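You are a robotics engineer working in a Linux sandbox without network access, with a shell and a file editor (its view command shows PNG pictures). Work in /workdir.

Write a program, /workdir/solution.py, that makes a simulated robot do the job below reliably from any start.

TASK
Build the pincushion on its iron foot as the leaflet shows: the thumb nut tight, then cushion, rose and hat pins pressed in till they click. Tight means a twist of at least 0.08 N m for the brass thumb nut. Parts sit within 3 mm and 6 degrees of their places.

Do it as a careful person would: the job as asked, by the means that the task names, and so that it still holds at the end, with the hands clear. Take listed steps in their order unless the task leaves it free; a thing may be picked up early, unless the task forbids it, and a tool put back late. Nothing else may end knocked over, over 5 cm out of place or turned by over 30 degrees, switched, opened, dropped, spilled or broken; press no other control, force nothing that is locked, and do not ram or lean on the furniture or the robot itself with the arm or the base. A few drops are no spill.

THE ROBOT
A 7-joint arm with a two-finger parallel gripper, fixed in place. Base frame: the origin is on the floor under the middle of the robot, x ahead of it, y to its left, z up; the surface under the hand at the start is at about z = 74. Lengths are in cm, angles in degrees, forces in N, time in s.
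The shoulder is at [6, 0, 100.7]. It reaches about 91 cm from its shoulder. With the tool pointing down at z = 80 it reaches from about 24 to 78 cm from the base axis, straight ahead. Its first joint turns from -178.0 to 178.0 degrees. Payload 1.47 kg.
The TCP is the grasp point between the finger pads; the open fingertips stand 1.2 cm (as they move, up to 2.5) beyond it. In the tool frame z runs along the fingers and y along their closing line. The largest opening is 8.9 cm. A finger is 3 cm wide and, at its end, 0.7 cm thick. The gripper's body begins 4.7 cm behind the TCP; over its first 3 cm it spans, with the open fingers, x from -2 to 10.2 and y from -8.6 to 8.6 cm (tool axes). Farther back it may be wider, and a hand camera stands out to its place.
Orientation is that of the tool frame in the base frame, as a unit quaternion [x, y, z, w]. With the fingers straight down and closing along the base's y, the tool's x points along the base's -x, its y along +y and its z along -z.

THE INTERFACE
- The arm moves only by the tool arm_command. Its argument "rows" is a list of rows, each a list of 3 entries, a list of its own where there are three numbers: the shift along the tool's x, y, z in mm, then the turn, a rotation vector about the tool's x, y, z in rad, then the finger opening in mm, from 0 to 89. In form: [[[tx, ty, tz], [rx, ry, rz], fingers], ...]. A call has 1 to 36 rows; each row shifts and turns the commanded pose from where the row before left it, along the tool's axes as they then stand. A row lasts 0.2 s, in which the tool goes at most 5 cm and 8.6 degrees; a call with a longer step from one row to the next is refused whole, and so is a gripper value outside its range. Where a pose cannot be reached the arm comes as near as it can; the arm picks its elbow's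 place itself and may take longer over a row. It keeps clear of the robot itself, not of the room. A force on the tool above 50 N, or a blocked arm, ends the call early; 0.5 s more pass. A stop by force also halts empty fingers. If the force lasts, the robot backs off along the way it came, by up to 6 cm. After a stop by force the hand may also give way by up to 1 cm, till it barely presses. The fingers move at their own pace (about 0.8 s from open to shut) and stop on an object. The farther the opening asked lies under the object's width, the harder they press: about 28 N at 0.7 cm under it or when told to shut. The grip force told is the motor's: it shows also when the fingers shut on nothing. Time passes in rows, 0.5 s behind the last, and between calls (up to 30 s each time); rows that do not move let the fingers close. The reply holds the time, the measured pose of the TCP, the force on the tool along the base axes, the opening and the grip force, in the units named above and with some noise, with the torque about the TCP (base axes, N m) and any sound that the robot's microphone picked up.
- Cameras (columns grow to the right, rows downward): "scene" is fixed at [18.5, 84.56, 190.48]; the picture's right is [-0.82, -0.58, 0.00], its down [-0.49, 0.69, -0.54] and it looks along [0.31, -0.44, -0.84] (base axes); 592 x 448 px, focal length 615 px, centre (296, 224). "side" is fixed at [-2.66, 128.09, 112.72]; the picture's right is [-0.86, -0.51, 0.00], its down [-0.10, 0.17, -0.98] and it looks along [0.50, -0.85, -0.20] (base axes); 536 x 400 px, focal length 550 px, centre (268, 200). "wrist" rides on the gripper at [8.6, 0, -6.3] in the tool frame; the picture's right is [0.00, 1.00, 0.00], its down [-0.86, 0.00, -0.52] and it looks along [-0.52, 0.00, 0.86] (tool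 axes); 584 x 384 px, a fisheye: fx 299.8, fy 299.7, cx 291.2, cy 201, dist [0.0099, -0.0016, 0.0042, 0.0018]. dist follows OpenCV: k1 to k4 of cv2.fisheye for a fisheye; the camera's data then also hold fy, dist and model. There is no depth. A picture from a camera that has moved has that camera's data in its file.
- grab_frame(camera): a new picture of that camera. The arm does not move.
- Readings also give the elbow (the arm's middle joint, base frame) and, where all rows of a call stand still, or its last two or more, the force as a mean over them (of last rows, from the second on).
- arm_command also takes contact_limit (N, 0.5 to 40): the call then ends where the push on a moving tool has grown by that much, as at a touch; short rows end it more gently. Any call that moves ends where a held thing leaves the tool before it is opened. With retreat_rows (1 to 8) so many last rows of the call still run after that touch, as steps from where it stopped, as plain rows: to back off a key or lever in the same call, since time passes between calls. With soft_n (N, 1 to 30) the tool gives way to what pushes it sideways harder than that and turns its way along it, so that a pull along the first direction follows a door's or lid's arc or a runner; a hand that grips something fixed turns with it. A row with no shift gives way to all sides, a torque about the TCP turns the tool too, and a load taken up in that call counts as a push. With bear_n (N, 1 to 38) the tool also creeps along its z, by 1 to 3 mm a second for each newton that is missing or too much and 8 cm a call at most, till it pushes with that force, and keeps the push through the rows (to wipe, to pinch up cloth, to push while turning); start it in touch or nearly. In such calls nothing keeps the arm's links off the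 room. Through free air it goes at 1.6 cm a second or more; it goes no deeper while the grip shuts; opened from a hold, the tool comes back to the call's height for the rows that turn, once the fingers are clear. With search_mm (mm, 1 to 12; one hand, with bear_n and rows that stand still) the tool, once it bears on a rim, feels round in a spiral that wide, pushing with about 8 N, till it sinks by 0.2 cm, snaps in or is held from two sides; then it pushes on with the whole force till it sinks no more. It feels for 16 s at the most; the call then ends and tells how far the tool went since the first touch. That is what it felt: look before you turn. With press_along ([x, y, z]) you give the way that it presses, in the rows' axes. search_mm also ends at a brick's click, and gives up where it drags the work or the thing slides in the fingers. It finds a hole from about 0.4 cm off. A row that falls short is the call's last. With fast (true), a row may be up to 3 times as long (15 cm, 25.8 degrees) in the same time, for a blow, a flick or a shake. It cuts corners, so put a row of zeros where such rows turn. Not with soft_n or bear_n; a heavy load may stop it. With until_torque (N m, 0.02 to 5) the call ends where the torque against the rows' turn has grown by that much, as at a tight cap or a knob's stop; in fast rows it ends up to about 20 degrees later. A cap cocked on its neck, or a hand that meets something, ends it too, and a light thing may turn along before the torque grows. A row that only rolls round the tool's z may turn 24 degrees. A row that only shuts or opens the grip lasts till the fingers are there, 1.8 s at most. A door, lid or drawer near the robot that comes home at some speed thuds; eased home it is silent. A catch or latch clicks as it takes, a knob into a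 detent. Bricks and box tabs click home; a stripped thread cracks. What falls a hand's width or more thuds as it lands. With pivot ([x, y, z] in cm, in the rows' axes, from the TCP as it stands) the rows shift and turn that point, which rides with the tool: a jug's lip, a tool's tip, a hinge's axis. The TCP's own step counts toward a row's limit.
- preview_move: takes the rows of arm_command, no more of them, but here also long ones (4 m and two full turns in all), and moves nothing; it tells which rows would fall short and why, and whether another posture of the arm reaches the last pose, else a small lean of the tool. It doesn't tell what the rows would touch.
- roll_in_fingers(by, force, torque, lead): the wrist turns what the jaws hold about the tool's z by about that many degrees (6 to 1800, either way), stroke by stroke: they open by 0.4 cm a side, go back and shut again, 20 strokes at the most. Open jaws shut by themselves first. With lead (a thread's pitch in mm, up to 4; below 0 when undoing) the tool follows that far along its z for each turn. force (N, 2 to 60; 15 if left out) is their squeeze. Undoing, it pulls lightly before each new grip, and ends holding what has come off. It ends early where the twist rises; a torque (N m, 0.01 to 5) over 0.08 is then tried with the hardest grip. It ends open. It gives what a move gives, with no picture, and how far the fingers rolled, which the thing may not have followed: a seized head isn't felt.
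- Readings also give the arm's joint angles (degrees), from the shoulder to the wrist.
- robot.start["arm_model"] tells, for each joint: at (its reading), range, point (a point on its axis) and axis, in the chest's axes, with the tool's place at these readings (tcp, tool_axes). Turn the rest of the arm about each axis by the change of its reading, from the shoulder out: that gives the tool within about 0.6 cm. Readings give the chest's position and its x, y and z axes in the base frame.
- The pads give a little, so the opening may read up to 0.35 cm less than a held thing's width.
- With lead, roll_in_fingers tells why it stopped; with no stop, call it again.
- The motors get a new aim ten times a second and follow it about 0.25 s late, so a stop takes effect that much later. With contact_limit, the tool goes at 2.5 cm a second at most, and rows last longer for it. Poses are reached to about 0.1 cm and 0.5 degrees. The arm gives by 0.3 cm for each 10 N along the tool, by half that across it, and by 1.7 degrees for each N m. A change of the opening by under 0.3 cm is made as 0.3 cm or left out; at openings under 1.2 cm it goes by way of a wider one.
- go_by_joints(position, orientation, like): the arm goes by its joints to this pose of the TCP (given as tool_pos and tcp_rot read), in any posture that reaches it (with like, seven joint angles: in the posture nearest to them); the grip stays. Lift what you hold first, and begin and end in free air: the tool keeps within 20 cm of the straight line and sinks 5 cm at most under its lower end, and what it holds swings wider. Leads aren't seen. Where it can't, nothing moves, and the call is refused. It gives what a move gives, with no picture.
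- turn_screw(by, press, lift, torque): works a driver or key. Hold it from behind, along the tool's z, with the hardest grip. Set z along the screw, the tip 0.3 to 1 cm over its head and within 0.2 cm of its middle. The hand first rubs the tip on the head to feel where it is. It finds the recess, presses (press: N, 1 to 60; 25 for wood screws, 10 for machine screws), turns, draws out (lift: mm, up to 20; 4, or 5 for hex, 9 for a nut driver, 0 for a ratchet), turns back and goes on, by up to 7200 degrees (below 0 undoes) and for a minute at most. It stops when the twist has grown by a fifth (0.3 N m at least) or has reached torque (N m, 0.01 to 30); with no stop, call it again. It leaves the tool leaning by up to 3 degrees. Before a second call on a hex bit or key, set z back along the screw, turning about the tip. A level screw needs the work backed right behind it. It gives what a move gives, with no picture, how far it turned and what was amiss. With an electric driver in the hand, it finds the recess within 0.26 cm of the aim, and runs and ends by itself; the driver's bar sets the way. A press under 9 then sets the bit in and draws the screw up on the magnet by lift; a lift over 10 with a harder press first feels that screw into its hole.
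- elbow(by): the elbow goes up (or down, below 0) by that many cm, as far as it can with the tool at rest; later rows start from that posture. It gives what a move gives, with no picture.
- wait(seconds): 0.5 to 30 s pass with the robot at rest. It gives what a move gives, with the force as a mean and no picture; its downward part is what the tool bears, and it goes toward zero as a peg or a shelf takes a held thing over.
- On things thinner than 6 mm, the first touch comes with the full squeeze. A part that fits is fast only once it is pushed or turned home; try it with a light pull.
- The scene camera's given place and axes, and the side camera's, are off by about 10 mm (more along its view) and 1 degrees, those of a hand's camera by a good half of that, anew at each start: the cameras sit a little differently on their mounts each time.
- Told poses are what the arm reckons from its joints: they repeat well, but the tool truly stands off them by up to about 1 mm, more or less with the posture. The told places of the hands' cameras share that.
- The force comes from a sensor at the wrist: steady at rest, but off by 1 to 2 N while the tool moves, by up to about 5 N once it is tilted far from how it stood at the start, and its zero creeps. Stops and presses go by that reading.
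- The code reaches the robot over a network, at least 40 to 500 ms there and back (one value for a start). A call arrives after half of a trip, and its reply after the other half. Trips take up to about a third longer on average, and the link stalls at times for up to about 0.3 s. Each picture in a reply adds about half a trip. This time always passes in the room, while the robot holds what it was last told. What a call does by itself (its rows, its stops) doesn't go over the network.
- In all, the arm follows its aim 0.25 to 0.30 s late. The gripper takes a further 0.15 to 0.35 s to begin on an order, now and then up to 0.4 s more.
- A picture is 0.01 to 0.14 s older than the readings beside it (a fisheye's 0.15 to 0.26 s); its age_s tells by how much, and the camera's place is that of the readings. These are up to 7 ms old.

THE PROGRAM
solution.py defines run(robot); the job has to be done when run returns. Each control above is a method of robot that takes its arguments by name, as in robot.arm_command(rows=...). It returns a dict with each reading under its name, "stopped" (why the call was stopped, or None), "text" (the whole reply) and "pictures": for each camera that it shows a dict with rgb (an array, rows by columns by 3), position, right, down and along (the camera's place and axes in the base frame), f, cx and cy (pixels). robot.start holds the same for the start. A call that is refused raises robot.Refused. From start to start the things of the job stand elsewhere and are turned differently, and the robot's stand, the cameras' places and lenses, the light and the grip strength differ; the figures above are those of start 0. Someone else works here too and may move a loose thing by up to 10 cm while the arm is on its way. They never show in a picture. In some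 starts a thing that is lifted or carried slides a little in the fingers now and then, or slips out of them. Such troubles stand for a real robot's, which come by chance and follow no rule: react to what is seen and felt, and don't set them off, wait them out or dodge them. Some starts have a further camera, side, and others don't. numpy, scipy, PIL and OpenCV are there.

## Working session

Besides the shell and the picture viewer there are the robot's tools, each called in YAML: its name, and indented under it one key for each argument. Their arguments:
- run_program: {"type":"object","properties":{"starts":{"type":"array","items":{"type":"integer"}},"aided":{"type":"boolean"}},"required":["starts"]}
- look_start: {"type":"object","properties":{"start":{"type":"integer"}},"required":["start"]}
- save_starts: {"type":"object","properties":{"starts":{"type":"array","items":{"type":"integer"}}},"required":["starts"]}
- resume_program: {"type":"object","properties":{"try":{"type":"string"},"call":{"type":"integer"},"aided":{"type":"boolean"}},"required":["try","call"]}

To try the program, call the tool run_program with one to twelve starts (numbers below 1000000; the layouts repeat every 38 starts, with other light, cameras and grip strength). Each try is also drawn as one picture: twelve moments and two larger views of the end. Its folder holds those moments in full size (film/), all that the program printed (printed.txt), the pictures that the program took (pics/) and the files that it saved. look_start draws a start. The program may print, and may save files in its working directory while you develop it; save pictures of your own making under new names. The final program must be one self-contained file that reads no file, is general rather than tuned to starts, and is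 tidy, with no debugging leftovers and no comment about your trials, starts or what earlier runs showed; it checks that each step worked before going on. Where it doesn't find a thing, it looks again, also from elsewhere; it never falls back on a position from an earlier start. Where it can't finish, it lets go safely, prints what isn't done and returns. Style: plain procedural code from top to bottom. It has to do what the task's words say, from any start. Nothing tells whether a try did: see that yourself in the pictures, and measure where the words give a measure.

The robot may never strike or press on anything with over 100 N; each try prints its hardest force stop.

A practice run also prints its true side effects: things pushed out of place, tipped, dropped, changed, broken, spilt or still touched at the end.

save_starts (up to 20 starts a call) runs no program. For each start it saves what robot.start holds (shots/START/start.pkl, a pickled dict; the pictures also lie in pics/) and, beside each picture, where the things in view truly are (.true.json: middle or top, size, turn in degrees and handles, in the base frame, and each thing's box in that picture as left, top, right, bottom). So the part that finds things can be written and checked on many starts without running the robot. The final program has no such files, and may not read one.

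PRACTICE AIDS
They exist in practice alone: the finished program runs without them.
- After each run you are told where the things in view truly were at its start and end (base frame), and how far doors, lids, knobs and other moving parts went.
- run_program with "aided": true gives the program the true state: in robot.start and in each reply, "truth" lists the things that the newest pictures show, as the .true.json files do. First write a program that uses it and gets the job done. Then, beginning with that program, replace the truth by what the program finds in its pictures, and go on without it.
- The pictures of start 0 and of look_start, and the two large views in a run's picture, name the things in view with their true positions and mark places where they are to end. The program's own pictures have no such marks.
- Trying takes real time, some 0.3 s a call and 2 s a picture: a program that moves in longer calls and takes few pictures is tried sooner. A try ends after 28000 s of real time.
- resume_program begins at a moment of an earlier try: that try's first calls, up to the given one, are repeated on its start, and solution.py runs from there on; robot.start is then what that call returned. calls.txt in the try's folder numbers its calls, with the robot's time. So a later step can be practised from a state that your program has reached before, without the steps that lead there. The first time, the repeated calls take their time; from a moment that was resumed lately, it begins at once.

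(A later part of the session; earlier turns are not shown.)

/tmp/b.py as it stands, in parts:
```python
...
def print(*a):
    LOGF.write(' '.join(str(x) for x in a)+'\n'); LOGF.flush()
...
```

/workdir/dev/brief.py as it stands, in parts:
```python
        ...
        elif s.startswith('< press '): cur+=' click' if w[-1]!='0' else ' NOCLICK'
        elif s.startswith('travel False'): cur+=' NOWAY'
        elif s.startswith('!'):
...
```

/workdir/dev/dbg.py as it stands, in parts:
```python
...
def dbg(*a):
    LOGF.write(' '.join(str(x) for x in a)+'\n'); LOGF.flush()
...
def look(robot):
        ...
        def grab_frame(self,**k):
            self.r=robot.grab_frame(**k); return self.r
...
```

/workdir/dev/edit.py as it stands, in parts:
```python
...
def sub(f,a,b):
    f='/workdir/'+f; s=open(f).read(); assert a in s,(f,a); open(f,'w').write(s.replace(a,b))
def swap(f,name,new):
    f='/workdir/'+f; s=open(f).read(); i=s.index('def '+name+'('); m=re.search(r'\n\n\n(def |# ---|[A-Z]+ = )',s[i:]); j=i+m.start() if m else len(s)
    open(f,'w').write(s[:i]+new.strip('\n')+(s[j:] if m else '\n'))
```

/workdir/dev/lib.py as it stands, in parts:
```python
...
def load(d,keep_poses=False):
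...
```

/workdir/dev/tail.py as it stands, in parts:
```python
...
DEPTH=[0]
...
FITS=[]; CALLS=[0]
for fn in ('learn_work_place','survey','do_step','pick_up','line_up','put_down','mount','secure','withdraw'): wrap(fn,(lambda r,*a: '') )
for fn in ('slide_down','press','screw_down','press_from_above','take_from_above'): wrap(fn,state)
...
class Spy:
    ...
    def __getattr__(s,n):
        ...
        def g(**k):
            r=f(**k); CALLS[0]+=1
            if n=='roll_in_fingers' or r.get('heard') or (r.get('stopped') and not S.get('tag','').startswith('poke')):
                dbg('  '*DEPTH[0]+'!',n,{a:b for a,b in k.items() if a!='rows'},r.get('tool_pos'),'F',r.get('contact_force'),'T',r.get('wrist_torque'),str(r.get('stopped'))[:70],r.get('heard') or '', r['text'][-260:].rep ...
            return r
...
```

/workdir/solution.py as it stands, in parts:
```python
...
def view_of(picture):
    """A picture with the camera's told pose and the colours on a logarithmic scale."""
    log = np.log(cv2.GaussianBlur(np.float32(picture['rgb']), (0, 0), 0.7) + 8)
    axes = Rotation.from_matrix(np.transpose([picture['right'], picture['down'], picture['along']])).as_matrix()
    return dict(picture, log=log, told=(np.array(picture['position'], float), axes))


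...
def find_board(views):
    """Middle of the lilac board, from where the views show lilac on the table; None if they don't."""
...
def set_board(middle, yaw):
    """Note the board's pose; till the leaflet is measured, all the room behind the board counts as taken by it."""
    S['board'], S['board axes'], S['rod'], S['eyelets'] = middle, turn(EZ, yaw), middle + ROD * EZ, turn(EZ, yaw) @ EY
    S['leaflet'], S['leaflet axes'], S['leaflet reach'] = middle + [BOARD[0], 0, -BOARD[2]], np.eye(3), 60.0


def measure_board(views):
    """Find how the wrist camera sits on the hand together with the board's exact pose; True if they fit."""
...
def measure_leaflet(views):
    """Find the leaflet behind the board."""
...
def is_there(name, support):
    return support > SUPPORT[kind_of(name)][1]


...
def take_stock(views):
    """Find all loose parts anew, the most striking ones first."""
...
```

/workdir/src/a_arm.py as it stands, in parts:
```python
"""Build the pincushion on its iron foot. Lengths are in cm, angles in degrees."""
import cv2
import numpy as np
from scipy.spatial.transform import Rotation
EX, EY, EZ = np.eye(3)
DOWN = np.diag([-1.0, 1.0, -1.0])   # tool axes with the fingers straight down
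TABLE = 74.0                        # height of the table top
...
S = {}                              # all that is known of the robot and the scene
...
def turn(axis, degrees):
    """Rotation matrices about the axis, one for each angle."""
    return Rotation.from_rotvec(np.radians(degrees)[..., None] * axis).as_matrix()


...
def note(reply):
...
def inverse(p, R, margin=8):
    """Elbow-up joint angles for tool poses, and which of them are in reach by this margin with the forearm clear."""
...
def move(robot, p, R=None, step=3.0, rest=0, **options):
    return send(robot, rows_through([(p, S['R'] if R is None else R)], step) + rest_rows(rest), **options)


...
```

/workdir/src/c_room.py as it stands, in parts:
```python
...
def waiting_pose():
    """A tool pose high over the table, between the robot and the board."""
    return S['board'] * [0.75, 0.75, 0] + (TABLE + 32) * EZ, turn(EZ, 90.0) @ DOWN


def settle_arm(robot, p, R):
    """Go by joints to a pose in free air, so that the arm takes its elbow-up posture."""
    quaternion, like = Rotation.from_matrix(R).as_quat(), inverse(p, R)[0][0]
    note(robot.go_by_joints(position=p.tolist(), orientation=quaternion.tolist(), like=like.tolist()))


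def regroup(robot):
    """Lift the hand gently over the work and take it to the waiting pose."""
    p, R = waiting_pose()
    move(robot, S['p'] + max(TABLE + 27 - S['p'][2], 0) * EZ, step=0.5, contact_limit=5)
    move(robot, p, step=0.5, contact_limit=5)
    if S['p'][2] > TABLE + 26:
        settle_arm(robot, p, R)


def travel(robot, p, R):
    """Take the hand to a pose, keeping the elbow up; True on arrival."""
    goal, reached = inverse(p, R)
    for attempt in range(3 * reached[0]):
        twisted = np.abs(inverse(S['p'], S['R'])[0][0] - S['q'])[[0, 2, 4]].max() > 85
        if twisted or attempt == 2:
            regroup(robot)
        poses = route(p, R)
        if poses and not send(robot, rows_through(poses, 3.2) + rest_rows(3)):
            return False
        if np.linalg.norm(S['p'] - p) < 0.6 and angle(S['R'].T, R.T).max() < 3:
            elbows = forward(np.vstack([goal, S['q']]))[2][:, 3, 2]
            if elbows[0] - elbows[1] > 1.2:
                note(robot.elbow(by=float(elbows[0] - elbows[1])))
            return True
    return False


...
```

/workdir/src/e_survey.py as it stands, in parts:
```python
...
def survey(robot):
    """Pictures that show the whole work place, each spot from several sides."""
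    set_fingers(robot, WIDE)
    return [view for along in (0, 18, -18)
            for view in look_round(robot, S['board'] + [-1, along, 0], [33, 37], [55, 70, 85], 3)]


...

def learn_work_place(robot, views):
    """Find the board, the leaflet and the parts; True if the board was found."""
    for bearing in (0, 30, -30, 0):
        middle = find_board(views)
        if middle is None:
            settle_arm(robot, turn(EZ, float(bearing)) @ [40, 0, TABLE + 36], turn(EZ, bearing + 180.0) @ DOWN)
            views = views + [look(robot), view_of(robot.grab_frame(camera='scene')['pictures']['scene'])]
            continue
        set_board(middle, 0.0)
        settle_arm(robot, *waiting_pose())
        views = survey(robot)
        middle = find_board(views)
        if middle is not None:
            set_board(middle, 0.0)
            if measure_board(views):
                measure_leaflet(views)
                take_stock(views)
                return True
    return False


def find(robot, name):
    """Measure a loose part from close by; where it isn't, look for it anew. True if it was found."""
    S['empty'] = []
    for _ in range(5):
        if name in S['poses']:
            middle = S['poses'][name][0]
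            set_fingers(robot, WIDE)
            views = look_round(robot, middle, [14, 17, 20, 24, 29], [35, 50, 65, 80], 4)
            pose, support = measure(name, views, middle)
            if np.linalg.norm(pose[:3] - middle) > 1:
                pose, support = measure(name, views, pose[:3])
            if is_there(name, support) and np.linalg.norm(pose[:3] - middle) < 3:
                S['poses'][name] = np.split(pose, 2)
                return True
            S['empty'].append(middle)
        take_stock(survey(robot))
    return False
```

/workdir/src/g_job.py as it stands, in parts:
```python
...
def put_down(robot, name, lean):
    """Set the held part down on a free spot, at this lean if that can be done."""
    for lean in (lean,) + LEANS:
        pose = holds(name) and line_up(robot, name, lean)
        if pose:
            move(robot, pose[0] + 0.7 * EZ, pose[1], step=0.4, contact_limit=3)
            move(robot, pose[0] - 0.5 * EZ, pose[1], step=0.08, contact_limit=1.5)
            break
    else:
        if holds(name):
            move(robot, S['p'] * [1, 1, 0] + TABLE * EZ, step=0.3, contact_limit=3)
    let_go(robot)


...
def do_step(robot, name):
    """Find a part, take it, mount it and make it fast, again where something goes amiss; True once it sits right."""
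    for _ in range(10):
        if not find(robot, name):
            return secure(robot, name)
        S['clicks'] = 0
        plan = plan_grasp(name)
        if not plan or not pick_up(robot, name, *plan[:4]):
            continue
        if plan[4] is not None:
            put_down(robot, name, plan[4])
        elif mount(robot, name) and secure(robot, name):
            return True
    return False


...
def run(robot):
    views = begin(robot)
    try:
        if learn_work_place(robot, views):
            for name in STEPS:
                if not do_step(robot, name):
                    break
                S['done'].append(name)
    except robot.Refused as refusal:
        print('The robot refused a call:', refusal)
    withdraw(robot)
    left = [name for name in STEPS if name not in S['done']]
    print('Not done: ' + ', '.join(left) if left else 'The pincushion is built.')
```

```bash
cd /workdir && python3 - <<'E'
exec(open('dev/edit.py').read())
swap('src/c_room.py','settle_arm','''
def settle_arm(robot, p, R):
    """Go by joints to a pose in free air, so that the arm takes its elbow-up posture."""
    quaternion, like = Rotation.from_matrix(R).as_quat(), inverse(p, R)[0][0]
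    with suppress(robot.Refused):
        note(robot.go_by_joints(position=p.tolist(), orientation=quaternion.tolist(), like=like.tolist()))
''')
swap('src/c_room.py','regroup','''
def regroup(robot):
    """Lift the hand gently over the work and take it to the waiting pose."""
    p, R = waiting_pose()
    over = S['p'] + max(TABLE + 27 - S['p'][2], 0) * EZ
    if all(move(robot, goal, step=0.5, contact_limit=5) for goal in (over, p)) and S['p'][2] > TABLE + 26:
        settle_arm(robot, p, R)
''')
sub('src/c_room.py',"""            if elbows[0] - elbows[1] > 1.2:
                note(robot.elbow(by=float(elbows[0] - elbows[1])))
""","""            if elbows[0] - elbows[1] > 1.2:
                with suppress(robot.Refused):
                    note(robot.elbow(by=float(elbows[0] - elbows[1])))
""")
sub('src/a_arm.py','import cv2\n','from contextlib import suppress\n\nimport cv2\n')
swap('src/e_survey.py','learn_work_place','''
def learn_work_place(robot, views):
    """Find the board, the leaflet and the parts; True if the board was found."""
    for bearing in (0.0, 30.0, -30.0, 0.0):
        middle = find_board(views)
        if middle is not None:
            set_board(middle, 0.0)
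            settle_arm(robot, *waiting_pose())
            views = survey(robot)
            nearer = find_board(views)
            set_board(middle if nearer is None else nearer, 0.0)
            if len(views) > 3 and measure_board(views):
                measure_leaflet(views)
                take_stock(views)
                return True
            regroup(robot)
        settle_arm(robot, turn(EZ, bearing) @ [40, 0, TABLE + 36], turn(EZ, bearing + 180) @ DOWN)
        views = [look(robot), view_of(robot.grab_frame(camera='scene')['pictures']['scene'])]
    return False
''')
sub('src/e_survey.py',"""            if is_there(name, support) and np.linalg.norm(pose[:3] - middle) < 3:""","""            if len(views) > 1 and is_there(name, support) and np.linalg.norm(pose[:3] - middle) < 3:""")
sub('src/g_job.py',"""            move(robot, pose[0] + 0.7 * EZ, pose[1], step=0.4, contact_limit=3)
            move(robot, pose[0] - 0.5 * EZ, pose[1], step=0.08, contact_limit=1.5)
""","""            if move(robot, pose[0] + 0.7 * EZ, pose[1], step=0.4, contact_limit=3):
                move(robot, pose[0] - 0.5 * EZ, pose[1], step=0.08, contact_limit=1.5)
""")
sub('src/g_job.py',"    for _ in range(10):\n        if not find","    for _ in range(12):\n        if not find")
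sub('dev/tail.py',"for fn in ('learn_work_place','survey',","for fn in ('regroup','learn_work_place','survey',")
sub('dev/tail.py',"if n=='roll_in_fingers' or r.get('heard')","if n=='elbow': dbg('  '*DEPTH[0]+'elbow',k,f\"dt {r['time_s']-S['time']:.1f}\",S['q'].round(),'->',np.round(r['joint angles']),np.array(r['tool_pos'])-S['p'])\n            if n=='roll_in_fingers' or r.get('heard')")
sub('dev/brief.py',"        elif s.startswith('travel False')","        elif s.startswith('< regroup'): cur+=' REGROUP'\n        elif s.startswith('travel False')")
E
python3 build.py dev/dbg.py dev/tail.py; python3 -c "import ast;ast.parse(open('solution.py').read())"
```

```text
1568 lines
```

run_program:
  starts: [27,34,1,3,6,10,11,15,20,22,28,31]
  aided: true

```text
start 27: the program ran to its end; ended at 1635 s after 693 calls; force stops 0; side effects: none; picture: runs/019_start27/film.png
truly, at the start (base frame, cm): lace bobbin middle [62.6, 51.0, 76.2], turned -11.0 degrees; pearl collar middle [67.5, 24.4, 75.7], turned 32.0 degrees; green ribbon bobbin middle [70.6, 32.2, 76.6], turned 160.0 degrees; tart tin middle [64.1, -3.8, 75.7], turned -125.0 degrees; brass thumb nut middle [71.9, -1.1, 76.1], turned -91.0 degrees; velvet cushion middle [54.5, 6.0, 77.0], turned -90.0 degrees; ivory paper rose middle [46.0, 20.6, 74.9], turned 62.0 degrees; pearl hat pin middle [54.0, -1.5, 78.4], turned -90.0 degrees; pearl hat pin middle [54.0, -6.3, 78.4], turned -90.0 degrees; iron foot middle [59.5, 18.0, 81.7], turned -90.0 degrees; lilac project board middle [59.5, 18.0, 75.3], turned -90.0 degrees
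truly, at the end (base frame, cm): lace bobbin middle [59.5, 18.0, 80.3], turned 35.0 degrees; pearl collar middle [59.5, 18.0, 83.1], turned 26.0 degrees; green ribbon bobbin middle [59.5, 18.0, 85.2], turned 156.0 degrees; tart tin middle [59.5, 18.1, 87.3], turned -99.0 degrees; brass thumb nut middle [59.5, 18.0, 88.1], turned -47.0 degrees; velvet cushion middle [59.5, 18.1, 88.9], turned -91.0 degrees; ivory paper rose middle [59.5, 18.1, 91.0], turned 69.0 degrees; pearl hat pin middle [59.6, 16.0, 92.6], turned -75.0 degrees; pearl hat pin middle [59.6, 20.1, 92.6], turned -63.0 degrees; iron foot middle [59.5, 18.0, 81.7], turned -91.0 degrees; lilac project board middle [59.5, 18.0, 75.3], turned -90.0 degrees
The pincushion is built.
t 1635

start 34: the program ran to its end; ended at 1294 s after 531 calls; force stops 0; side effects: none; picture: runs/019_start34/film.png
truly, at the start (base frame, cm): lace bobbin middle [64.6, 39.2, 77.3], turned 92.0 degrees; pearl collar middle [55.0, 44.0, 75.7], turned 136.0 degrees; green ribbon bobbin middle [70.6, 30.4, 76.6], turned -57.0 degrees; tart tin middle [65.5, 6.0, 75.7], turned -90.0 degrees; brass thumb nut middle [67.4, -0.7, 76.1], turned -40.0 degrees; velvet cushion middle [45.9, 7.2, 76.7], turned 179.0 degrees; ivory paper rose middle [42.5, 14.3, 75.0], turned -40.0 degrees; pearl hat pin middle [54.0, -1.5, 78.4], turned -90.0 degrees; pearl hat pin middle [54.0, -6.3, 78.4], turned -90.0 degrees; cream t-shirt middle [59.3, -44.0, 77.2], its own corners (two of the hem, then the upper outer ends) [[51.4, -44.5, 74.1], [58.6, -43.6, 74.1], [64.3, -53.9, 74.1], [53.8, -36.4, 74.1]], the middle of its top edge [67.7, -46.3, 74.5], 21% lying open
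truly, at the end (base frame, cm): lace bobbin middle [59.5, 18.0, 80.3], turned 56.0 degrees; pearl collar middle [59.5, 18.0, 83.1], turned 128.0 degrees; green ribbon bobbin middle [59.5, 18.0, 85.2], turned -52.0 degrees; tart tin middle [59.5, 18.0, 87.3], turned -30.0 degrees; brass thumb nut middle [59.5, 18.0, 88.1], turned -31.0 degrees; velvet cushion middle [59.5, 18.0, 88.9], turned -92.0 degrees; ivory paper rose middle [59.6, 17.9, 91.0], turned -123.0 degrees; pearl hat pin middle [59.5, 15.9, 92.6], turned -75.0 degrees; pearl hat pin middle [59.6, 20.0, 92.6], turned -63.0 degrees; iron foot middle [59.5, 18.0, 81.7], turned -90.0 degrees; lilac project board middle [59.5, 18.0, 75.3], turned -90.0 degrees
The pincushion is built.
t 1294

start 1: the program ran to its end; ended at 1404 s after 614 calls; force stops 0; side effects: none; picture: runs/019_start1/film.png
truly, at the start (base frame, cm): lace bobbin middle [68.4, 42.7, 77.3], turned -13.0 degrees; pearl collar middle [67.1, 35.3, 75.7], turned 87.0 degrees; green ribbon bobbin middle [61.9, 15.3, 76.6], turned 73.0 degrees; tart tin middle [70.3, 10.7, 75.7], turned -19.0 degrees; brass thumb nut middle [68.1, 1.4, 76.1], turned -5.0 degrees; velvet cushion middle [47.4, 10.6, 77.0], turned -150.0 degrees; ivory paper rose middle [43.4, 25.6, 75.1], turned -125.0 degrees; pearl hat pin middle [54.0, 3.5, 78.4], turned -90.0 degrees; pearl hat pin middle [54.0, -1.3, 78.4], turned -90.0 degrees; iron foot middle [59.5, 23.0, 81.7], turned -90.0 degrees; lilac project board middle [59.5, 23.0, 75.3], turned -90.0 degrees
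truly, at the end (base frame, cm): lace bobbin middle [59.5, 23.1, 80.3], turned -24.0 degrees; pearl collar middle [59.5, 23.1, 83.1], turned 87.0 degrees; green ribbon bobbin middle [59.5, 23.1, 85.2], turned -173.0 degrees; tart tin middle [59.5, 23.1, 87.3], turned -11.0 degrees; brass thumb nut middle [59.5, 23.1, 88.1], turned 28.0 degrees; velvet cushion middle [59.5, 23.1, 88.9], turned -93.0 degrees; ivory paper rose middle [59.6, 23.0, 91.0], turned -139.0 degrees; pearl hat pin middle [59.6, 25.2, 92.6], turned -61.0 degrees; pearl hat pin middle [59.3, 21.1, 92.6], turned 106.0 degrees; iron foot middle [59.5, 23.1, 81.7], turned -90.0 degrees; lilac project board middle [59.5, 23.0, 75.3], turned -90.0 degrees
The pincushion is built.
t 1404

start 3: the program ran to its end; ended at 1233 s after 560 calls; force stops 0; side effects: none; picture: runs/019_start3/film.png
truly, at the start (base frame, cm): lace bobbin middle [53.8, 29.4, 77.3], turned 131.0 degrees; pearl collar middle [69.6, 30.9, 75.7], turned -76.0 degrees; green ribbon bobbin middle [58.7, 47.8, 76.0], turned 169.0 degrees; tart tin middle [65.5, 6.0, 75.7], turned -90.0 degrees; brass thumb nut middle [65.1, 0.4, 76.1], turned -170.0 degrees; velvet cushion middle [71.7, -9.5, 76.7], turned -79.0 degrees; ivory paper rose middle [47.0, 18.1, 76.2], turned 56.0 degrees; pearl hat pin middle [54.0, -1.5, 78.4], turned -90.0 degrees; pearl hat pin middle [54.0, -6.3, 78.4], turned -90.0 degrees; iron foot middle [59.5, 18.0, 81.7], turned -90.0 degrees; lilac project board middle [59.5, 18.0, 75.3], turned -90.0 degrees
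truly, at the end (base frame, cm): lace bobbin middle [59.5, 18.1, 80.3], turned 121.0 degrees; pearl collar middle [59.5, 18.1, 83.1], turned -95.0 degrees; green ribbon bobbin middle [59.5, 18.1, 85.2], turned 121.0 degrees; tart tin middle [59.5, 18.0, 87.3], turned -140.0 degrees; brass thumb nut middle [59.5, 18.0, 88.1], turned -148.0 degrees; velvet cushion middle [59.5, 18.0, 88.9], turned -90.0 degrees; ivory paper rose middle [59.4, 18.1, 91.0], turned 47.0 degrees; pearl hat pin middle [59.5, 16.0, 92.6], turned -75.0 degrees; pearl hat pin middle [59.5, 20.1, 92.6], turned -64.0 degrees; iron foot middle [59.5, 18.0, 81.7], turned -91.0 degrees; lilac project board middle [59.5, 18.0, 75.3], turned -90.0 degrees
The pincushion is built.
t 1233

start 6: the program ran to its end; ended at 1210 s after 562 calls; force stops 0; side effects: none; picture: runs/019_start6/film.png
truly, at the start (base frame, cm): lace bobbin middle [56.9, 49.9, 77.3], turned 89.0 degrees; pearl collar middle [67.6, 43.4, 75.7], turned 116.0 degrees; green ribbon bobbin middle [60.5, 36.5, 76.6], turned -133.0 degrees; tart tin middle [63.6, 12.6, 75.7], turned 89.0 degrees; brass thumb nut middle [63.7, 3.0, 76.1], turned -35.0 degrees; velvet cushion middle [51.8, 12.1, 77.0], turned 10.0 degrees; ivory paper rose middle [45.1, 47.4, 75.1], turned 51.0 degrees; pearl hat pin middle [54.0, 3.5, 78.4], turned -90.0 degrees; pearl hat pin middle [54.0, -1.3, 78.4], turned -90.0 degrees
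truly, at the end (base frame, cm): lace bobbin middle [59.5, 23.1, 80.3], turned 64.0 degrees; pearl collar middle [59.5, 23.1, 83.1], turned 115.0 degrees; green ribbon bobbin middle [59.5, 23.1, 85.2], turned -137.0 degrees; tart tin middle [59.5, 23.1, 87.3], turned 81.0 degrees; brass thumb nut middle [59.5, 23.0, 88.1], turned -21.0 degrees; velvet cushion middle [59.5, 23.1, 88.9], turned 102.0 degrees; ivory paper rose middle [59.4, 23.1, 91.0], turned 85.0 degrees; pearl hat pin middle [59.8, 21.2, 92.6], turned -90.0 degrees; pearl hat pin middle [59.0, 25.1, 92.6], turned -47.0 degrees; iron foot middle [59.5, 23.0, 81.7], turned -90.0 degrees; lilac project board middle [59.5, 23.0, 75.3], turned -90.0 degrees
The pincushion is built.
t 1210

start 10: the program ran to its end; ended at 1251 s after 490 calls; force stops 0; side effects: none; picture: runs/019_start10/film.png
truly, at the start (base frame, cm): lace bobbin middle [72.3, 19.1, 77.3], turned 85.0 degrees; pearl collar middle [72.0, 11.8, 75.7], turned -7.0 degrees; green ribbon bobbin middle [76.8, 36.4, 76.6], turned -6.0 degrees; tart tin middle [70.3, -0.8, 75.7], turned -8.0 degrees; brass thumb nut middle [76.9, 7.9, 76.1], turned 133.0 degrees; velvet cushion middle [74.1, -10.9, 76.8], turned 134.0 degrees; ivory paper rose middle [52.4, 16.8, 76.2], turned -139.0 degrees; pearl hat pin middle [59.0, -1.5, 78.4], turned -90.0 degrees; pearl hat pin middle [59.0, -6.3, 78.4], turned -90.0 degrees; iron foot middle [64.5, 18.0, 81.7], turned -90.0 degrees; lilac project board middle [64.5, 18.0, 75.3], turned -90.0 degrees
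truly, at the end (base frame, cm): lace bobbin middle [64.5, 18.1, 80.3], turned 87.0 degrees; pearl collar middle [64.5, 18.1, 83.1], turned -2.0 degrees; green ribbon bobbin middle [64.5, 18.1, 85.2], turned -40.0 degrees; tart tin middle [64.5, 18.1, 87.3], turned 34.0 degrees; brass thumb nut middle [64.5, 18.1, 88.1], turned 101.0 degrees; velvet cushion middle [64.5, 18.1, 88.9], turned -88.0 degrees; ivory paper rose middle [64.5, 18.0, 91.0], turned -169.0 degrees; pearl hat pin middle [64.6, 16.0, 92.6], turned -60.0 degrees; pearl hat pin middle [64.4, 20.2, 92.6], turned -75.0 degrees; iron foot middle [64.5, 18.1, 81.7], turned -90.0 degrees; lilac project board middle [64.5, 18.0, 75.3], turned -90.0 degrees
The pincushion is built.
t 1250

start 11: the program ran to its end; ended at 1277 s after 491 calls; force stops 0; side effects: none; picture: runs/019_start11/film.png
truly, at the start (base frame, cm): lace bobbin middle [73.2, 8.2, 77.3], turned 168.0 degrees; pearl collar middle [61.4, 27.9, 75.7], turned -15.0 degrees; green ribbon bobbin middle [62.6, 39.7, 75.7], turned 9.0 degrees; tart tin middle [70.5, -4.0, 75.7], turned -90.0 degrees; brass thumb nut middle [70.5, -12.5, 76.1], turned -90.0 degrees; velvet cushion middle [54.1, -2.5, 77.0], turned -156.0 degrees; ivory paper rose middle [56.6, 19.9, 76.2], turned -26.0 degrees; pearl hat pin middle [59.0, -11.5, 78.4], turned -90.0 degrees; pearl hat pin middle [59.0, -16.3, 78.4], turned -90.0 degrees; iron foot middle [64.5, 8.0, 81.7], turned -90.0 degrees; lilac project board middle [64.5, 8.0, 75.3], turned -90.0 degrees
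truly, at the end (base frame, cm): lace bobbin middle [64.5, 8.0, 80.3], turned 158.0 degrees; pearl collar middle [64.5, 8.0, 83.1], turned -26.0 degrees; green ribbon bobbin middle [64.5, 8.1, 85.2], turned -24.0 degrees; tart tin middle [64.5, 8.1, 87.3], turned -70.0 degrees; brass thumb nut middle [64.5, 8.0, 88.1], turned -78.0 degrees; velvet cushion middle [64.5, 8.1, 88.9], turned -90.0 degrees; ivory paper rose middle [64.5, 8.1, 91.0], turned -47.0 degrees; pearl hat pin middle [64.5, 6.0, 92.6], turned -79.0 degrees; pearl hat pin middle [64.5, 10.1, 92.6], turned -48.0 degrees; iron foot middle [64.5, 8.0, 81.7], turned -91.0 degrees; lilac project board middle [64.5, 8.0, 75.3], turned -90.0 degrees
The pincushion is built.
t 1276

start 15: the program ran to its end; ended at 1216 s after 491 calls; force stops 0; side effects: none; picture: runs/019_start15/film.png
truly, at the start (base frame, cm): lace bobbin middle [66.0, 18.0, 77.3], turned -96.0 degrees; pearl collar middle [72.8, 11.9, 75.2], turned -125.0 degrees; green ribbon bobbin middle [71.5, 4.8, 76.6], turned -89.0 degrees; tart tin middle [65.5, -14.0, 75.7], turned -90.0 degrees; brass thumb nut middle [64.3, -20.3, 76.1], turned -166.0 degrees; velvet cushion middle [55.4, -13.2, 77.0], turned 73.0 degrees; ivory paper rose middle [50.4, 1.3, 76.2], turned -164.0 degrees; pearl hat pin middle [54.0, -21.5, 78.4], turned -90.0 degrees; pearl hat pin middle [54.0, -26.3, 78.4], turned -90.0 degrees
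truly, at the end (base frame, cm): lace bobbin middle [59.5, -2.0, 80.3], turned -115.0 degrees; pearl collar middle [59.5, -1.9, 83.1], turned 88.0 degrees; green ribbon bobbin middle [59.5, -1.9, 85.2], turned -146.0 degrees; tart tin middle [59.5, -1.9, 87.3], turned -35.0 degrees; brass thumb nut middle [59.5, -2.0, 88.1], turned -143.0 degrees; velvet cushion middle [59.5, -1.9, 88.9], turned 90.0 degrees; ivory paper rose middle [59.5, -2.0, 91.0], turned 174.0 degrees; pearl hat pin middle [59.5, -4.0, 92.6], turned -71.0 degrees; pearl hat pin middle [59.6, 0.2, 92.6], turned -47.0 degrees; iron foot middle [59.5, -2.0, 81.7], turned -91.0 degrees; lilac project board middle [59.5, -2.0, 75.3], turned -90.0 degrees
The pincushion is built.
t 1216

start 20: the program ran to its end; ended at 1143 s after 498 calls; force stops 0; side effects: none; picture: runs/019_start20/film.png
truly, at the start (base frame, cm): lace bobbin middle [60.1, 35.2, 77.3], turned 6.0 degrees; pearl collar middle [68.9, 19.6, 75.7], turned 131.0 degrees; green ribbon bobbin middle [65.0, 26.4, 76.6], turned 157.0 degrees; tart tin middle [65.5, 6.0, 75.7], turned -90.0 degrees; brass thumb nut middle [73.6, 6.2, 75.2], turned 91.0 degrees; velvet cushion middle [61.1, -4.8, 77.0], turned -160.0 degrees; ivory paper rose middle [48.4, 33.5, 76.2], turned -25.0 degrees; pearl hat pin middle [54.0, -1.5, 78.4], turned -90.0 degrees; pearl hat pin middle [54.0, -6.3, 78.4], turned -90.0 degrees; cream t-shirt middle [59.3, -44.1, 77.2], its own corners (two of the hem, then the upper outer ends) [[51.4, -44.5, 74.1], [58.6, -43.7, 74.1], [64.2, -53.9, 74.1], [53.8, -36.4, 74.1]], the middle of its top edge [67.7, -46.3, 74.5], 21% lying open
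truly, at the end (base frame, cm): lace bobbin middle [59.5, 18.0, 80.3], turned -11.0 degrees; pearl collar middle [59.6, 18.0, 83.1], turned 125.0 degrees; green ribbon bobbin middle [59.5, 18.1, 85.2], turned 115.0 degrees; tart tin middle [59.5, 18.1, 87.3], turned -83.0 degrees; brass thumb nut middle [59.5, 18.0, 88.1], turned 168.0 degrees; velvet cushion middle [59.5, 18.1, 88.9], turned -92.0 degrees; ivory paper rose middle [59.5, 18.1, 91.0], turned -40.0 degrees; pearl hat pin middle [59.4, 16.0, 92.6], turned -75.0 degrees; pearl hat pin middle [59.6, 20.1, 92.6], turned -64.0 degrees; iron foot middle [59.5, 18.0, 81.7], turned -91.0 degrees; lilac project board middle [59.5, 18.0, 75.3], turned -90.0 degrees
The pincushion is built.
t 1143

start 22: the program ran to its end; ended at 1179 s after 483 calls; force stops 0; side effects: none; picture: runs/019_start22/film.png
truly, at the start (base frame, cm): lace bobbin middle [68.9, 21.1, 77.3], turned 125.0 degrees; pearl collar middle [55.4, 23.1, 75.7], turned 123.0 degrees; green ribbon bobbin middle [68.5, -0.1, 76.6], turned 95.0 degrees; tart tin middle [70.9, -15.4, 75.7], turned 12.0 degrees; brass thumb nut middle [75.5, -21.9, 75.0], turned 62.0 degrees; velvet cushion middle [61.6, -19.6, 77.0], turned 107.0 degrees; ivory paper rose middle [42.4, 14.3, 75.1], turned -96.0 degrees; pearl hat pin middle [54.0, -21.5, 78.4], turned -90.0 degrees; pearl hat pin middle [54.0, -26.3, 78.4], turned -90.0 degrees; iron foot middle [59.5, -2.0, 81.7], turned -90.0 degrees; lilac project board middle [59.5, -2.0, 75.3], turned -90.0 degrees
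truly, at the end (base frame, cm): lace bobbin middle [59.5, -1.9, 80.3], turned 106.0 degrees; pearl collar middle [59.5, -1.9, 83.1], turned 93.0 degrees; green ribbon bobbin middle [59.5, -1.9, 85.2], turned 94.0 degrees; tart tin middle [59.5, -1.9, 87.3], turned 49.0 degrees; brass thumb nut middle [59.5, -2.0, 88.1], turned -155.0 degrees; velvet cushion middle [59.5, -1.9, 88.9], turned 89.0 degrees; ivory paper rose middle [59.6, -1.9, 91.0], turned -113.0 degrees; pearl hat pin middle [59.5, -4.0, 92.6], turned -72.0 degrees; pearl hat pin middle [59.6, 0.1, 92.6], turned -48.0 degrees; iron foot middle [59.5, -2.0, 81.7], turned -91.0 degrees; lilac project board middle [59.5, -2.0, 75.3], turned -90.0 degrees
The pincushion is built.
t 1179

start 28: the program ran to its end; ended at 1275 s after 569 calls; force stops 0; side effects: none; picture: runs/019_start28/film.png
truly, at the start (base frame, cm): lace bobbin middle [64.3, 49.1, 77.3], turned 176.0 degrees; pearl collar middle [68.8, 36.1, 75.7], turned -150.0 degrees; green ribbon bobbin middle [67.5, 24.7, 76.6], turned 107.0 degrees; tart tin middle [68.1, 8.2, 75.7], turned -91.0 degrees; brass thumb nut middle [65.5, 2.5, 76.1], turned -90.0 degrees; velvet cushion middle [50.6, 11.7, 77.0], turned -148.0 degrees; ivory paper rose middle [47.7, 25.4, 76.2], turned 12.0 degrees; pearl hat pin middle [54.0, 3.5, 78.4], turned -90.0 degrees; pearl hat pin middle [54.0, -1.3, 78.4], turned -90.0 degrees; iron foot middle [59.5, 23.0, 81.7], turned -90.0 degrees
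truly, at the end (base frame, cm): lace bobbin middle [59.5, 22.9, 80.3], turned 174.0 degrees; pearl collar middle [59.5, 23.0, 83.1], turned 175.0 degrees; green ribbon bobbin middle [59.5, 23.0, 85.2], turned 137.0 degrees; tart tin middle [59.5, 23.0, 87.3], turned -59.0 degrees; brass thumb nut middle [59.5, 23.0, 88.1], turned -53.0 degrees; velvet cushion middle [59.5, 23.0, 88.9], turned -94.0 degrees; ivory paper rose middle [59.5, 23.0, 91.0], turned -15.0 degrees; pearl hat pin middle [59.4, 20.9, 92.6], turned -75.0 degrees; pearl hat pin middle [59.7, 25.0, 92.6], turned -62.0 degrees; iron foot middle [59.5, 23.0, 81.7], turned -90.0 degrees; lilac project board middle [59.5, 23.0, 75.3], turned -90.0 degrees
The pincushion is built.
t 1275

start 31: the program ran to its end; ended at 1213 s after 432 calls; force stops 0; side effects: none; picture: runs/019_start31/film.png
truly, at the start (base frame, cm): lace bobbin middle [74.0, 38.3, 77.3], turned -84.0 degrees; pearl collar middle [67.3, 32.7, 75.7], turned -33.0 degrees; green ribbon bobbin middle [75.8, 16.9, 76.6], turned -63.0 degrees; tart tin middle [70.5, 6.0, 75.7], turned -90.0 degrees; brass thumb nut middle [73.7, -3.8, 76.1], turned -120.0 degrees; velvet cushion middle [66.2, -3.6, 77.0], turned -159.0 degrees; ivory paper rose middle [47.4, 41.0, 75.1], turned 12.0 degrees; pearl hat pin middle [59.0, -1.5, 78.4], turned -90.0 degrees; pearl hat pin middle [59.0, -6.3, 78.4], turned -90.0 degrees; iron foot middle [64.5, 18.0, 81.7], turned -90.0 degrees; lilac project board middle [64.5, 18.0, 75.3], turned -90.0 degrees
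truly, at the end (base frame, cm): lace bobbin middle [64.5, 18.1, 80.3], turned -144.0 degrees; pearl collar middle [64.5, 18.1, 83.1], turned -49.0 degrees; green ribbon bobbin middle [64.5, 18.1, 85.2], turned -86.0 degrees; tart tin middle [64.5, 18.1, 87.3], turned -76.0 degrees; brass thumb nut middle [64.5, 18.0, 88.1], turned -105.0 degrees; velvet cushion middle [64.5, 18.1, 88.9], turned -85.0 degrees; ivory paper rose middle [64.5, 18.2, 91.0], turned -13.0 degrees; pearl hat pin middle [64.7, 16.0, 92.6], turned -101.0 degrees; pearl hat pin middle [64.3, 20.1, 92.6], turned -58.0 degrees; iron foot middle [64.5, 18.0, 81.7], turned -91.0 degrees; lilac project board middle [64.5, 18.0, 75.3], turned -90.0 degrees
The pincushion is built.
t 1213
```

```bash
cd /workdir; python3 dev/brief.py 'runs/019_*' | cut -c1-260; cat > /tmp/t5.py <<'E'
import pickle,glob,sys
for d in sorted(glob.glob(sys.argv[1])):
    L=pickle.load(open(d+'/log.pkl','rb')); out=[];last=None
    for v in L['views']:
        c=[t for t in v['truth'] or [] if t['name']=='velvet cushion']
        if c and c[0]['centre'][2]>88:
            y=(c[0]['yaw']%180)-90
            if y!=last: out.append(f"{v['tag'].replace('see_','')}@{v['time']:.0f}:{y:.0f}"); last=y
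    print(d[9:],*out)
E
python3 /tmp/t5.py 'runs/01[89]_*'
```

```text
runs/019_start1 The pincushion is built. t 1404 
  lace bobb@20: SURVEY pick g in6 g seen
  pearl col@119: pick g in9 g seen
  hat pin 1@424: pick SLIP NOWAY NOLINE PUT UNSEEN SURVEY pick g in2 g click seen
  hat pin 2@510: SURVEY t83 pick g0.00 in19 g0.00 click seen
runs/019_start10 The pincushion is built. t 1250 
  pearl col@57: pick SLIP NOWAY NOLINE PUT UNSEEN SURVEY pick g in2 g seen
  cushion@291: t27 pick g in2 g seen take seen click seen
  rose@360: pick g in2 g0.00 seen click seen
runs/019_start11 The pincushion is built. t 1276 
  lace bobb@20: SURVEY pick g in9 g seen
  green bob@139: t90 pick g in2 g seen
  rose@348: pick g0.00 in5 g seen click seen
  hat pin 1@403: pick g in6 g click seen
runs/019_start15 The pincushion is built. t 1216 
  pearl col@59: t41 pick g in8 g seen
  tart tin@148: pick g in7 g seen
  rose@326: pick g in17 g seen click seen
  hat pin 1@405: pick g in6 g click seen
runs/019_start20 The pincushion is built. t 1143 
  lace bobb@20: pick g in8 g seen
  pearl col@69: pick g0.41 in8 g seen
  tart tin@157: pick g in7 g seen
  thumb nut@204: t90 LEAN-70 pick g PUT t67 pick g in6 g seen take tight seen
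  rose@369: pick g in2 g0.00 seen click seen
  hat pin 2@456: pick g0.39 in3 g click seen
runs/019_start22 The pincushion is built. t 1179 
  tart tin@133: pick g in8 g seen
  thumb nut@182: t180 LEAN-115 pick g PUT t64 pick g0.00 in2 g seen take tight seen
  hat pin 1@393: pick g in7 g click seen
runs/019_start27 The pincushion is built. t 1635 
  lace bobb@20: t90 pick g in4 g seen
  pearl col@63: pick g NOTIN38 g in2 g seen
  green bob@179: pick g in6 g seen
  rose@398: t39 NOPICK t39 pick SLIP NOWAY NOLINE PUT UNSEEN SURVEY t151 LEAN70 pick g PUT t151 LEAN-70 pick g PUT t156 LEAN-70 pick g PUT t86 pick g in7 g seen click seen
  hat pin 2@641: pick g in8 g click seen
runs/019_start28 The pincushion is built. t 1275 
  lace bobb@20: pick g in20 g seen
  pearl col@93: pick g NOTIN38 g in2 g seen
  thumb nut@287: pick g in2 g seen take NOTTIGHT seen take tight seen
  rose@434: pick g0.00 in6 g seen click seen
  hat pin 1@491: pick g in2 g0.00 click seen
  hat pin 2@529: pick g0.00 in2 g0.00 click seen
runs/019_start3 The pincushion is built. t 1233 
  pearl col@59: pick g in9 g seen
  green bob@110: t22 pick g in2 g seen
  thumb nut@184: pick g NOTIN38 g in2 g seen take tight seen
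  cushion@324: t25 pick g in2 g seen take seen click seen
  hat pin 1@442: pick g in14 g click seen
  hat pin 2@504: pick g0.43 in10 g0.00 click seen
runs/019_start31 The pincushion is built. t 1213 
runs/019_start34 The pincushion is built. t 1294 
  lace bobb@20: SURVEY pick g in2 g seen
  thumb nut@197: pick SLIP NOWAY NOLINE PUT UNSEEN SURVEY pick g in2 g seen take tight seen
  cushion@307: t23 pick g in2 g seen take seen click seen
  rose@376: t158 LEAN70 pick g PUT t39 pick g in2 g seen click seen
  hat pin 2@489: pick g in3 g0.00 click seen
runs/019_start6 The pincushion is built. t 1210 
  hat pin 1@360: pick g in8 g click seen
  hat pin 2@410: pick g0.00 NOTIN38 !3, 98.24] F [-0.4, -0.1, 0.2] T [0.03, -0.05, 0.03] None pop g0.00 in7 g0.00 click seen seen click seen
start0 grip:cushion@814:-18 grip:cushion@822:-19 on_stack:cushion@838:-18 on_stack:cushion@875:0 grip:hat pin 1@1082:-1 grip:hat pin 2@1160:0 on_stack:hat pin 2@1175:1
start16 grip:cushion@740:82 grip:cushion@748:83 on_stack:cushion@762:82 on_stack:cushion@799:0 on_stack:rose@934:-1 on_stack:hat pin 1@1042:-2
start18 grip:cushion@758:-15 on_stack:cushion@781:-16 on_stack:cushion@824:-1 grip:hat pin 1@1051:0 on_stack:hat pin 1@1069:-1 on_stack:hat pin 2@1147:0
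start2 grip:cushion@995:64 grip:cushion@1005:63 on_stack:cushion@1066:0 on_stack:cushion@1110:-1 on_stack:rose@1203:0 grip:hat pin 1@1318:-1 on_stack:hat pin 1@1337:-3 grip:hat pin 2@1409:-2 on_stack:hat pin 2@1428:-1
start21 grip:cushion@724:-35 on_stack:cushion@786:1 grip:hat pin 1@990:0 on_stack:hat pin 2@1081:2
start27
start34 grip:cushion@930:-74 on_stack:cushion@951:-75 on_stack:cushion@988:0 on_stack:cushion@1029:1
start36 grip:cushion@820:-32 on_stack:cushion@881:0 grip:hat pin 2@1187:-1 on_stack:hat pin 2@1202:0
start4 grip:cushion@844:-5 on_stack:cushion@907:0 on_stack:hat pin 1@1166:-1 on_stack:hat pin 2@1248:0
start5 grip:cushion@715:9 on_stack:cushion@776:1 grip:hat pin 1@994:-2 on_stack:hat pin 1@1011:-3 grip:hat pin 2@1074:-1 on_stack:hat pin 2@1091:0
start7 grip:cushion@819:-6 grip:cushion@828:-5 on_stack:cushion@883:0 on_stack:cushion@921:1 grip:hat pin 1@1094:-3 on_stack:hat pin 1@1115:-4 on_stack:hat pin 2@1264:-3
start9 grip:cushion@740:39 on_stack:cushion@766:40 on_stack:cushion@806:0 on_stack:hat pin 1@1085:-1 grip:hat pin 2@1147:0 on_stack:hat pin 2@1163:2
start1 grip:cushion@827:-55 grip:cushion@836:-56 on_stack:cushion@850:-55 on_stack:cushion@881:0 grip:hat pin 1@1168:-1 on_stack:hat pin 1@1184:-3
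start10 grip:cushion@860:-55 on_stack:cushion@885:-54 on_stack:cushion@922:2 on_stack:hat pin 1@1149:1 on_stack:hat pin 2@1235:2
start11 grip:cushion@860:-51 on_stack:cushion@921:0 grip:hat pin 1@1151:-1 on_stack:hat pin 2@1256:0
start15 grip:cushion@774:22 on_stack:cushion@833:0 grip:hat pin 1@1105:-1 on_stack:hat pin 1@1123:-2 on_stack:hat pin 2@1203:0
start20 grip:cushion@800:-55 on_stack:cushion@853:-1 on_stack:rose@979:0 grip:hat pin 1@1034:-1 on_stack:hat pin 1@1050:-3 on_stack:hat pin 2@1128:-2
start22 grip:cushion@786:36 on_stack:cushion@844:0 grip:hat pin 1@1065:-2 on_stack:hat pin 2@1164:-1
start27 grip:cushion@887:-15 on_stack:cushion@946:0 on_stack:hat pin 1@1523:-1
start28 grip:cushion@914:-43 on_stack:cushion@968:1 grip:rose@1073:0 on_stack:hat pin 1@1186:-2 grip:hat pin 2@1242:-4
start3 grip:cushion@819:72 on_stack:cushion@875:0 on_stack:cushion@906:-1 grip:hat pin 1@1100:0 grip:hat pin 2@1163:1 on_stack:hat pin 2@1217:0
start31 grip:cushion@782:-54 on_stack:cushion@848:0 grip:hat pin 1@1073:-1 grip:hat pin 2@1172:3 on_stack:hat pin 2@1192:5
start34 grip:cushion@875:-76 grip:cushion@884:-75 on_stack:cushion@932:0 on_stack:hat pin 1@1204:-2
start6 grip:cushion@686:-56 grip:cushion@695:-55 on_stack:cushion@740:0 on_stack:hat pin 1@955:-1 grip:hat pin 2@1105:10 grip:hat pin 2@1128:12
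```

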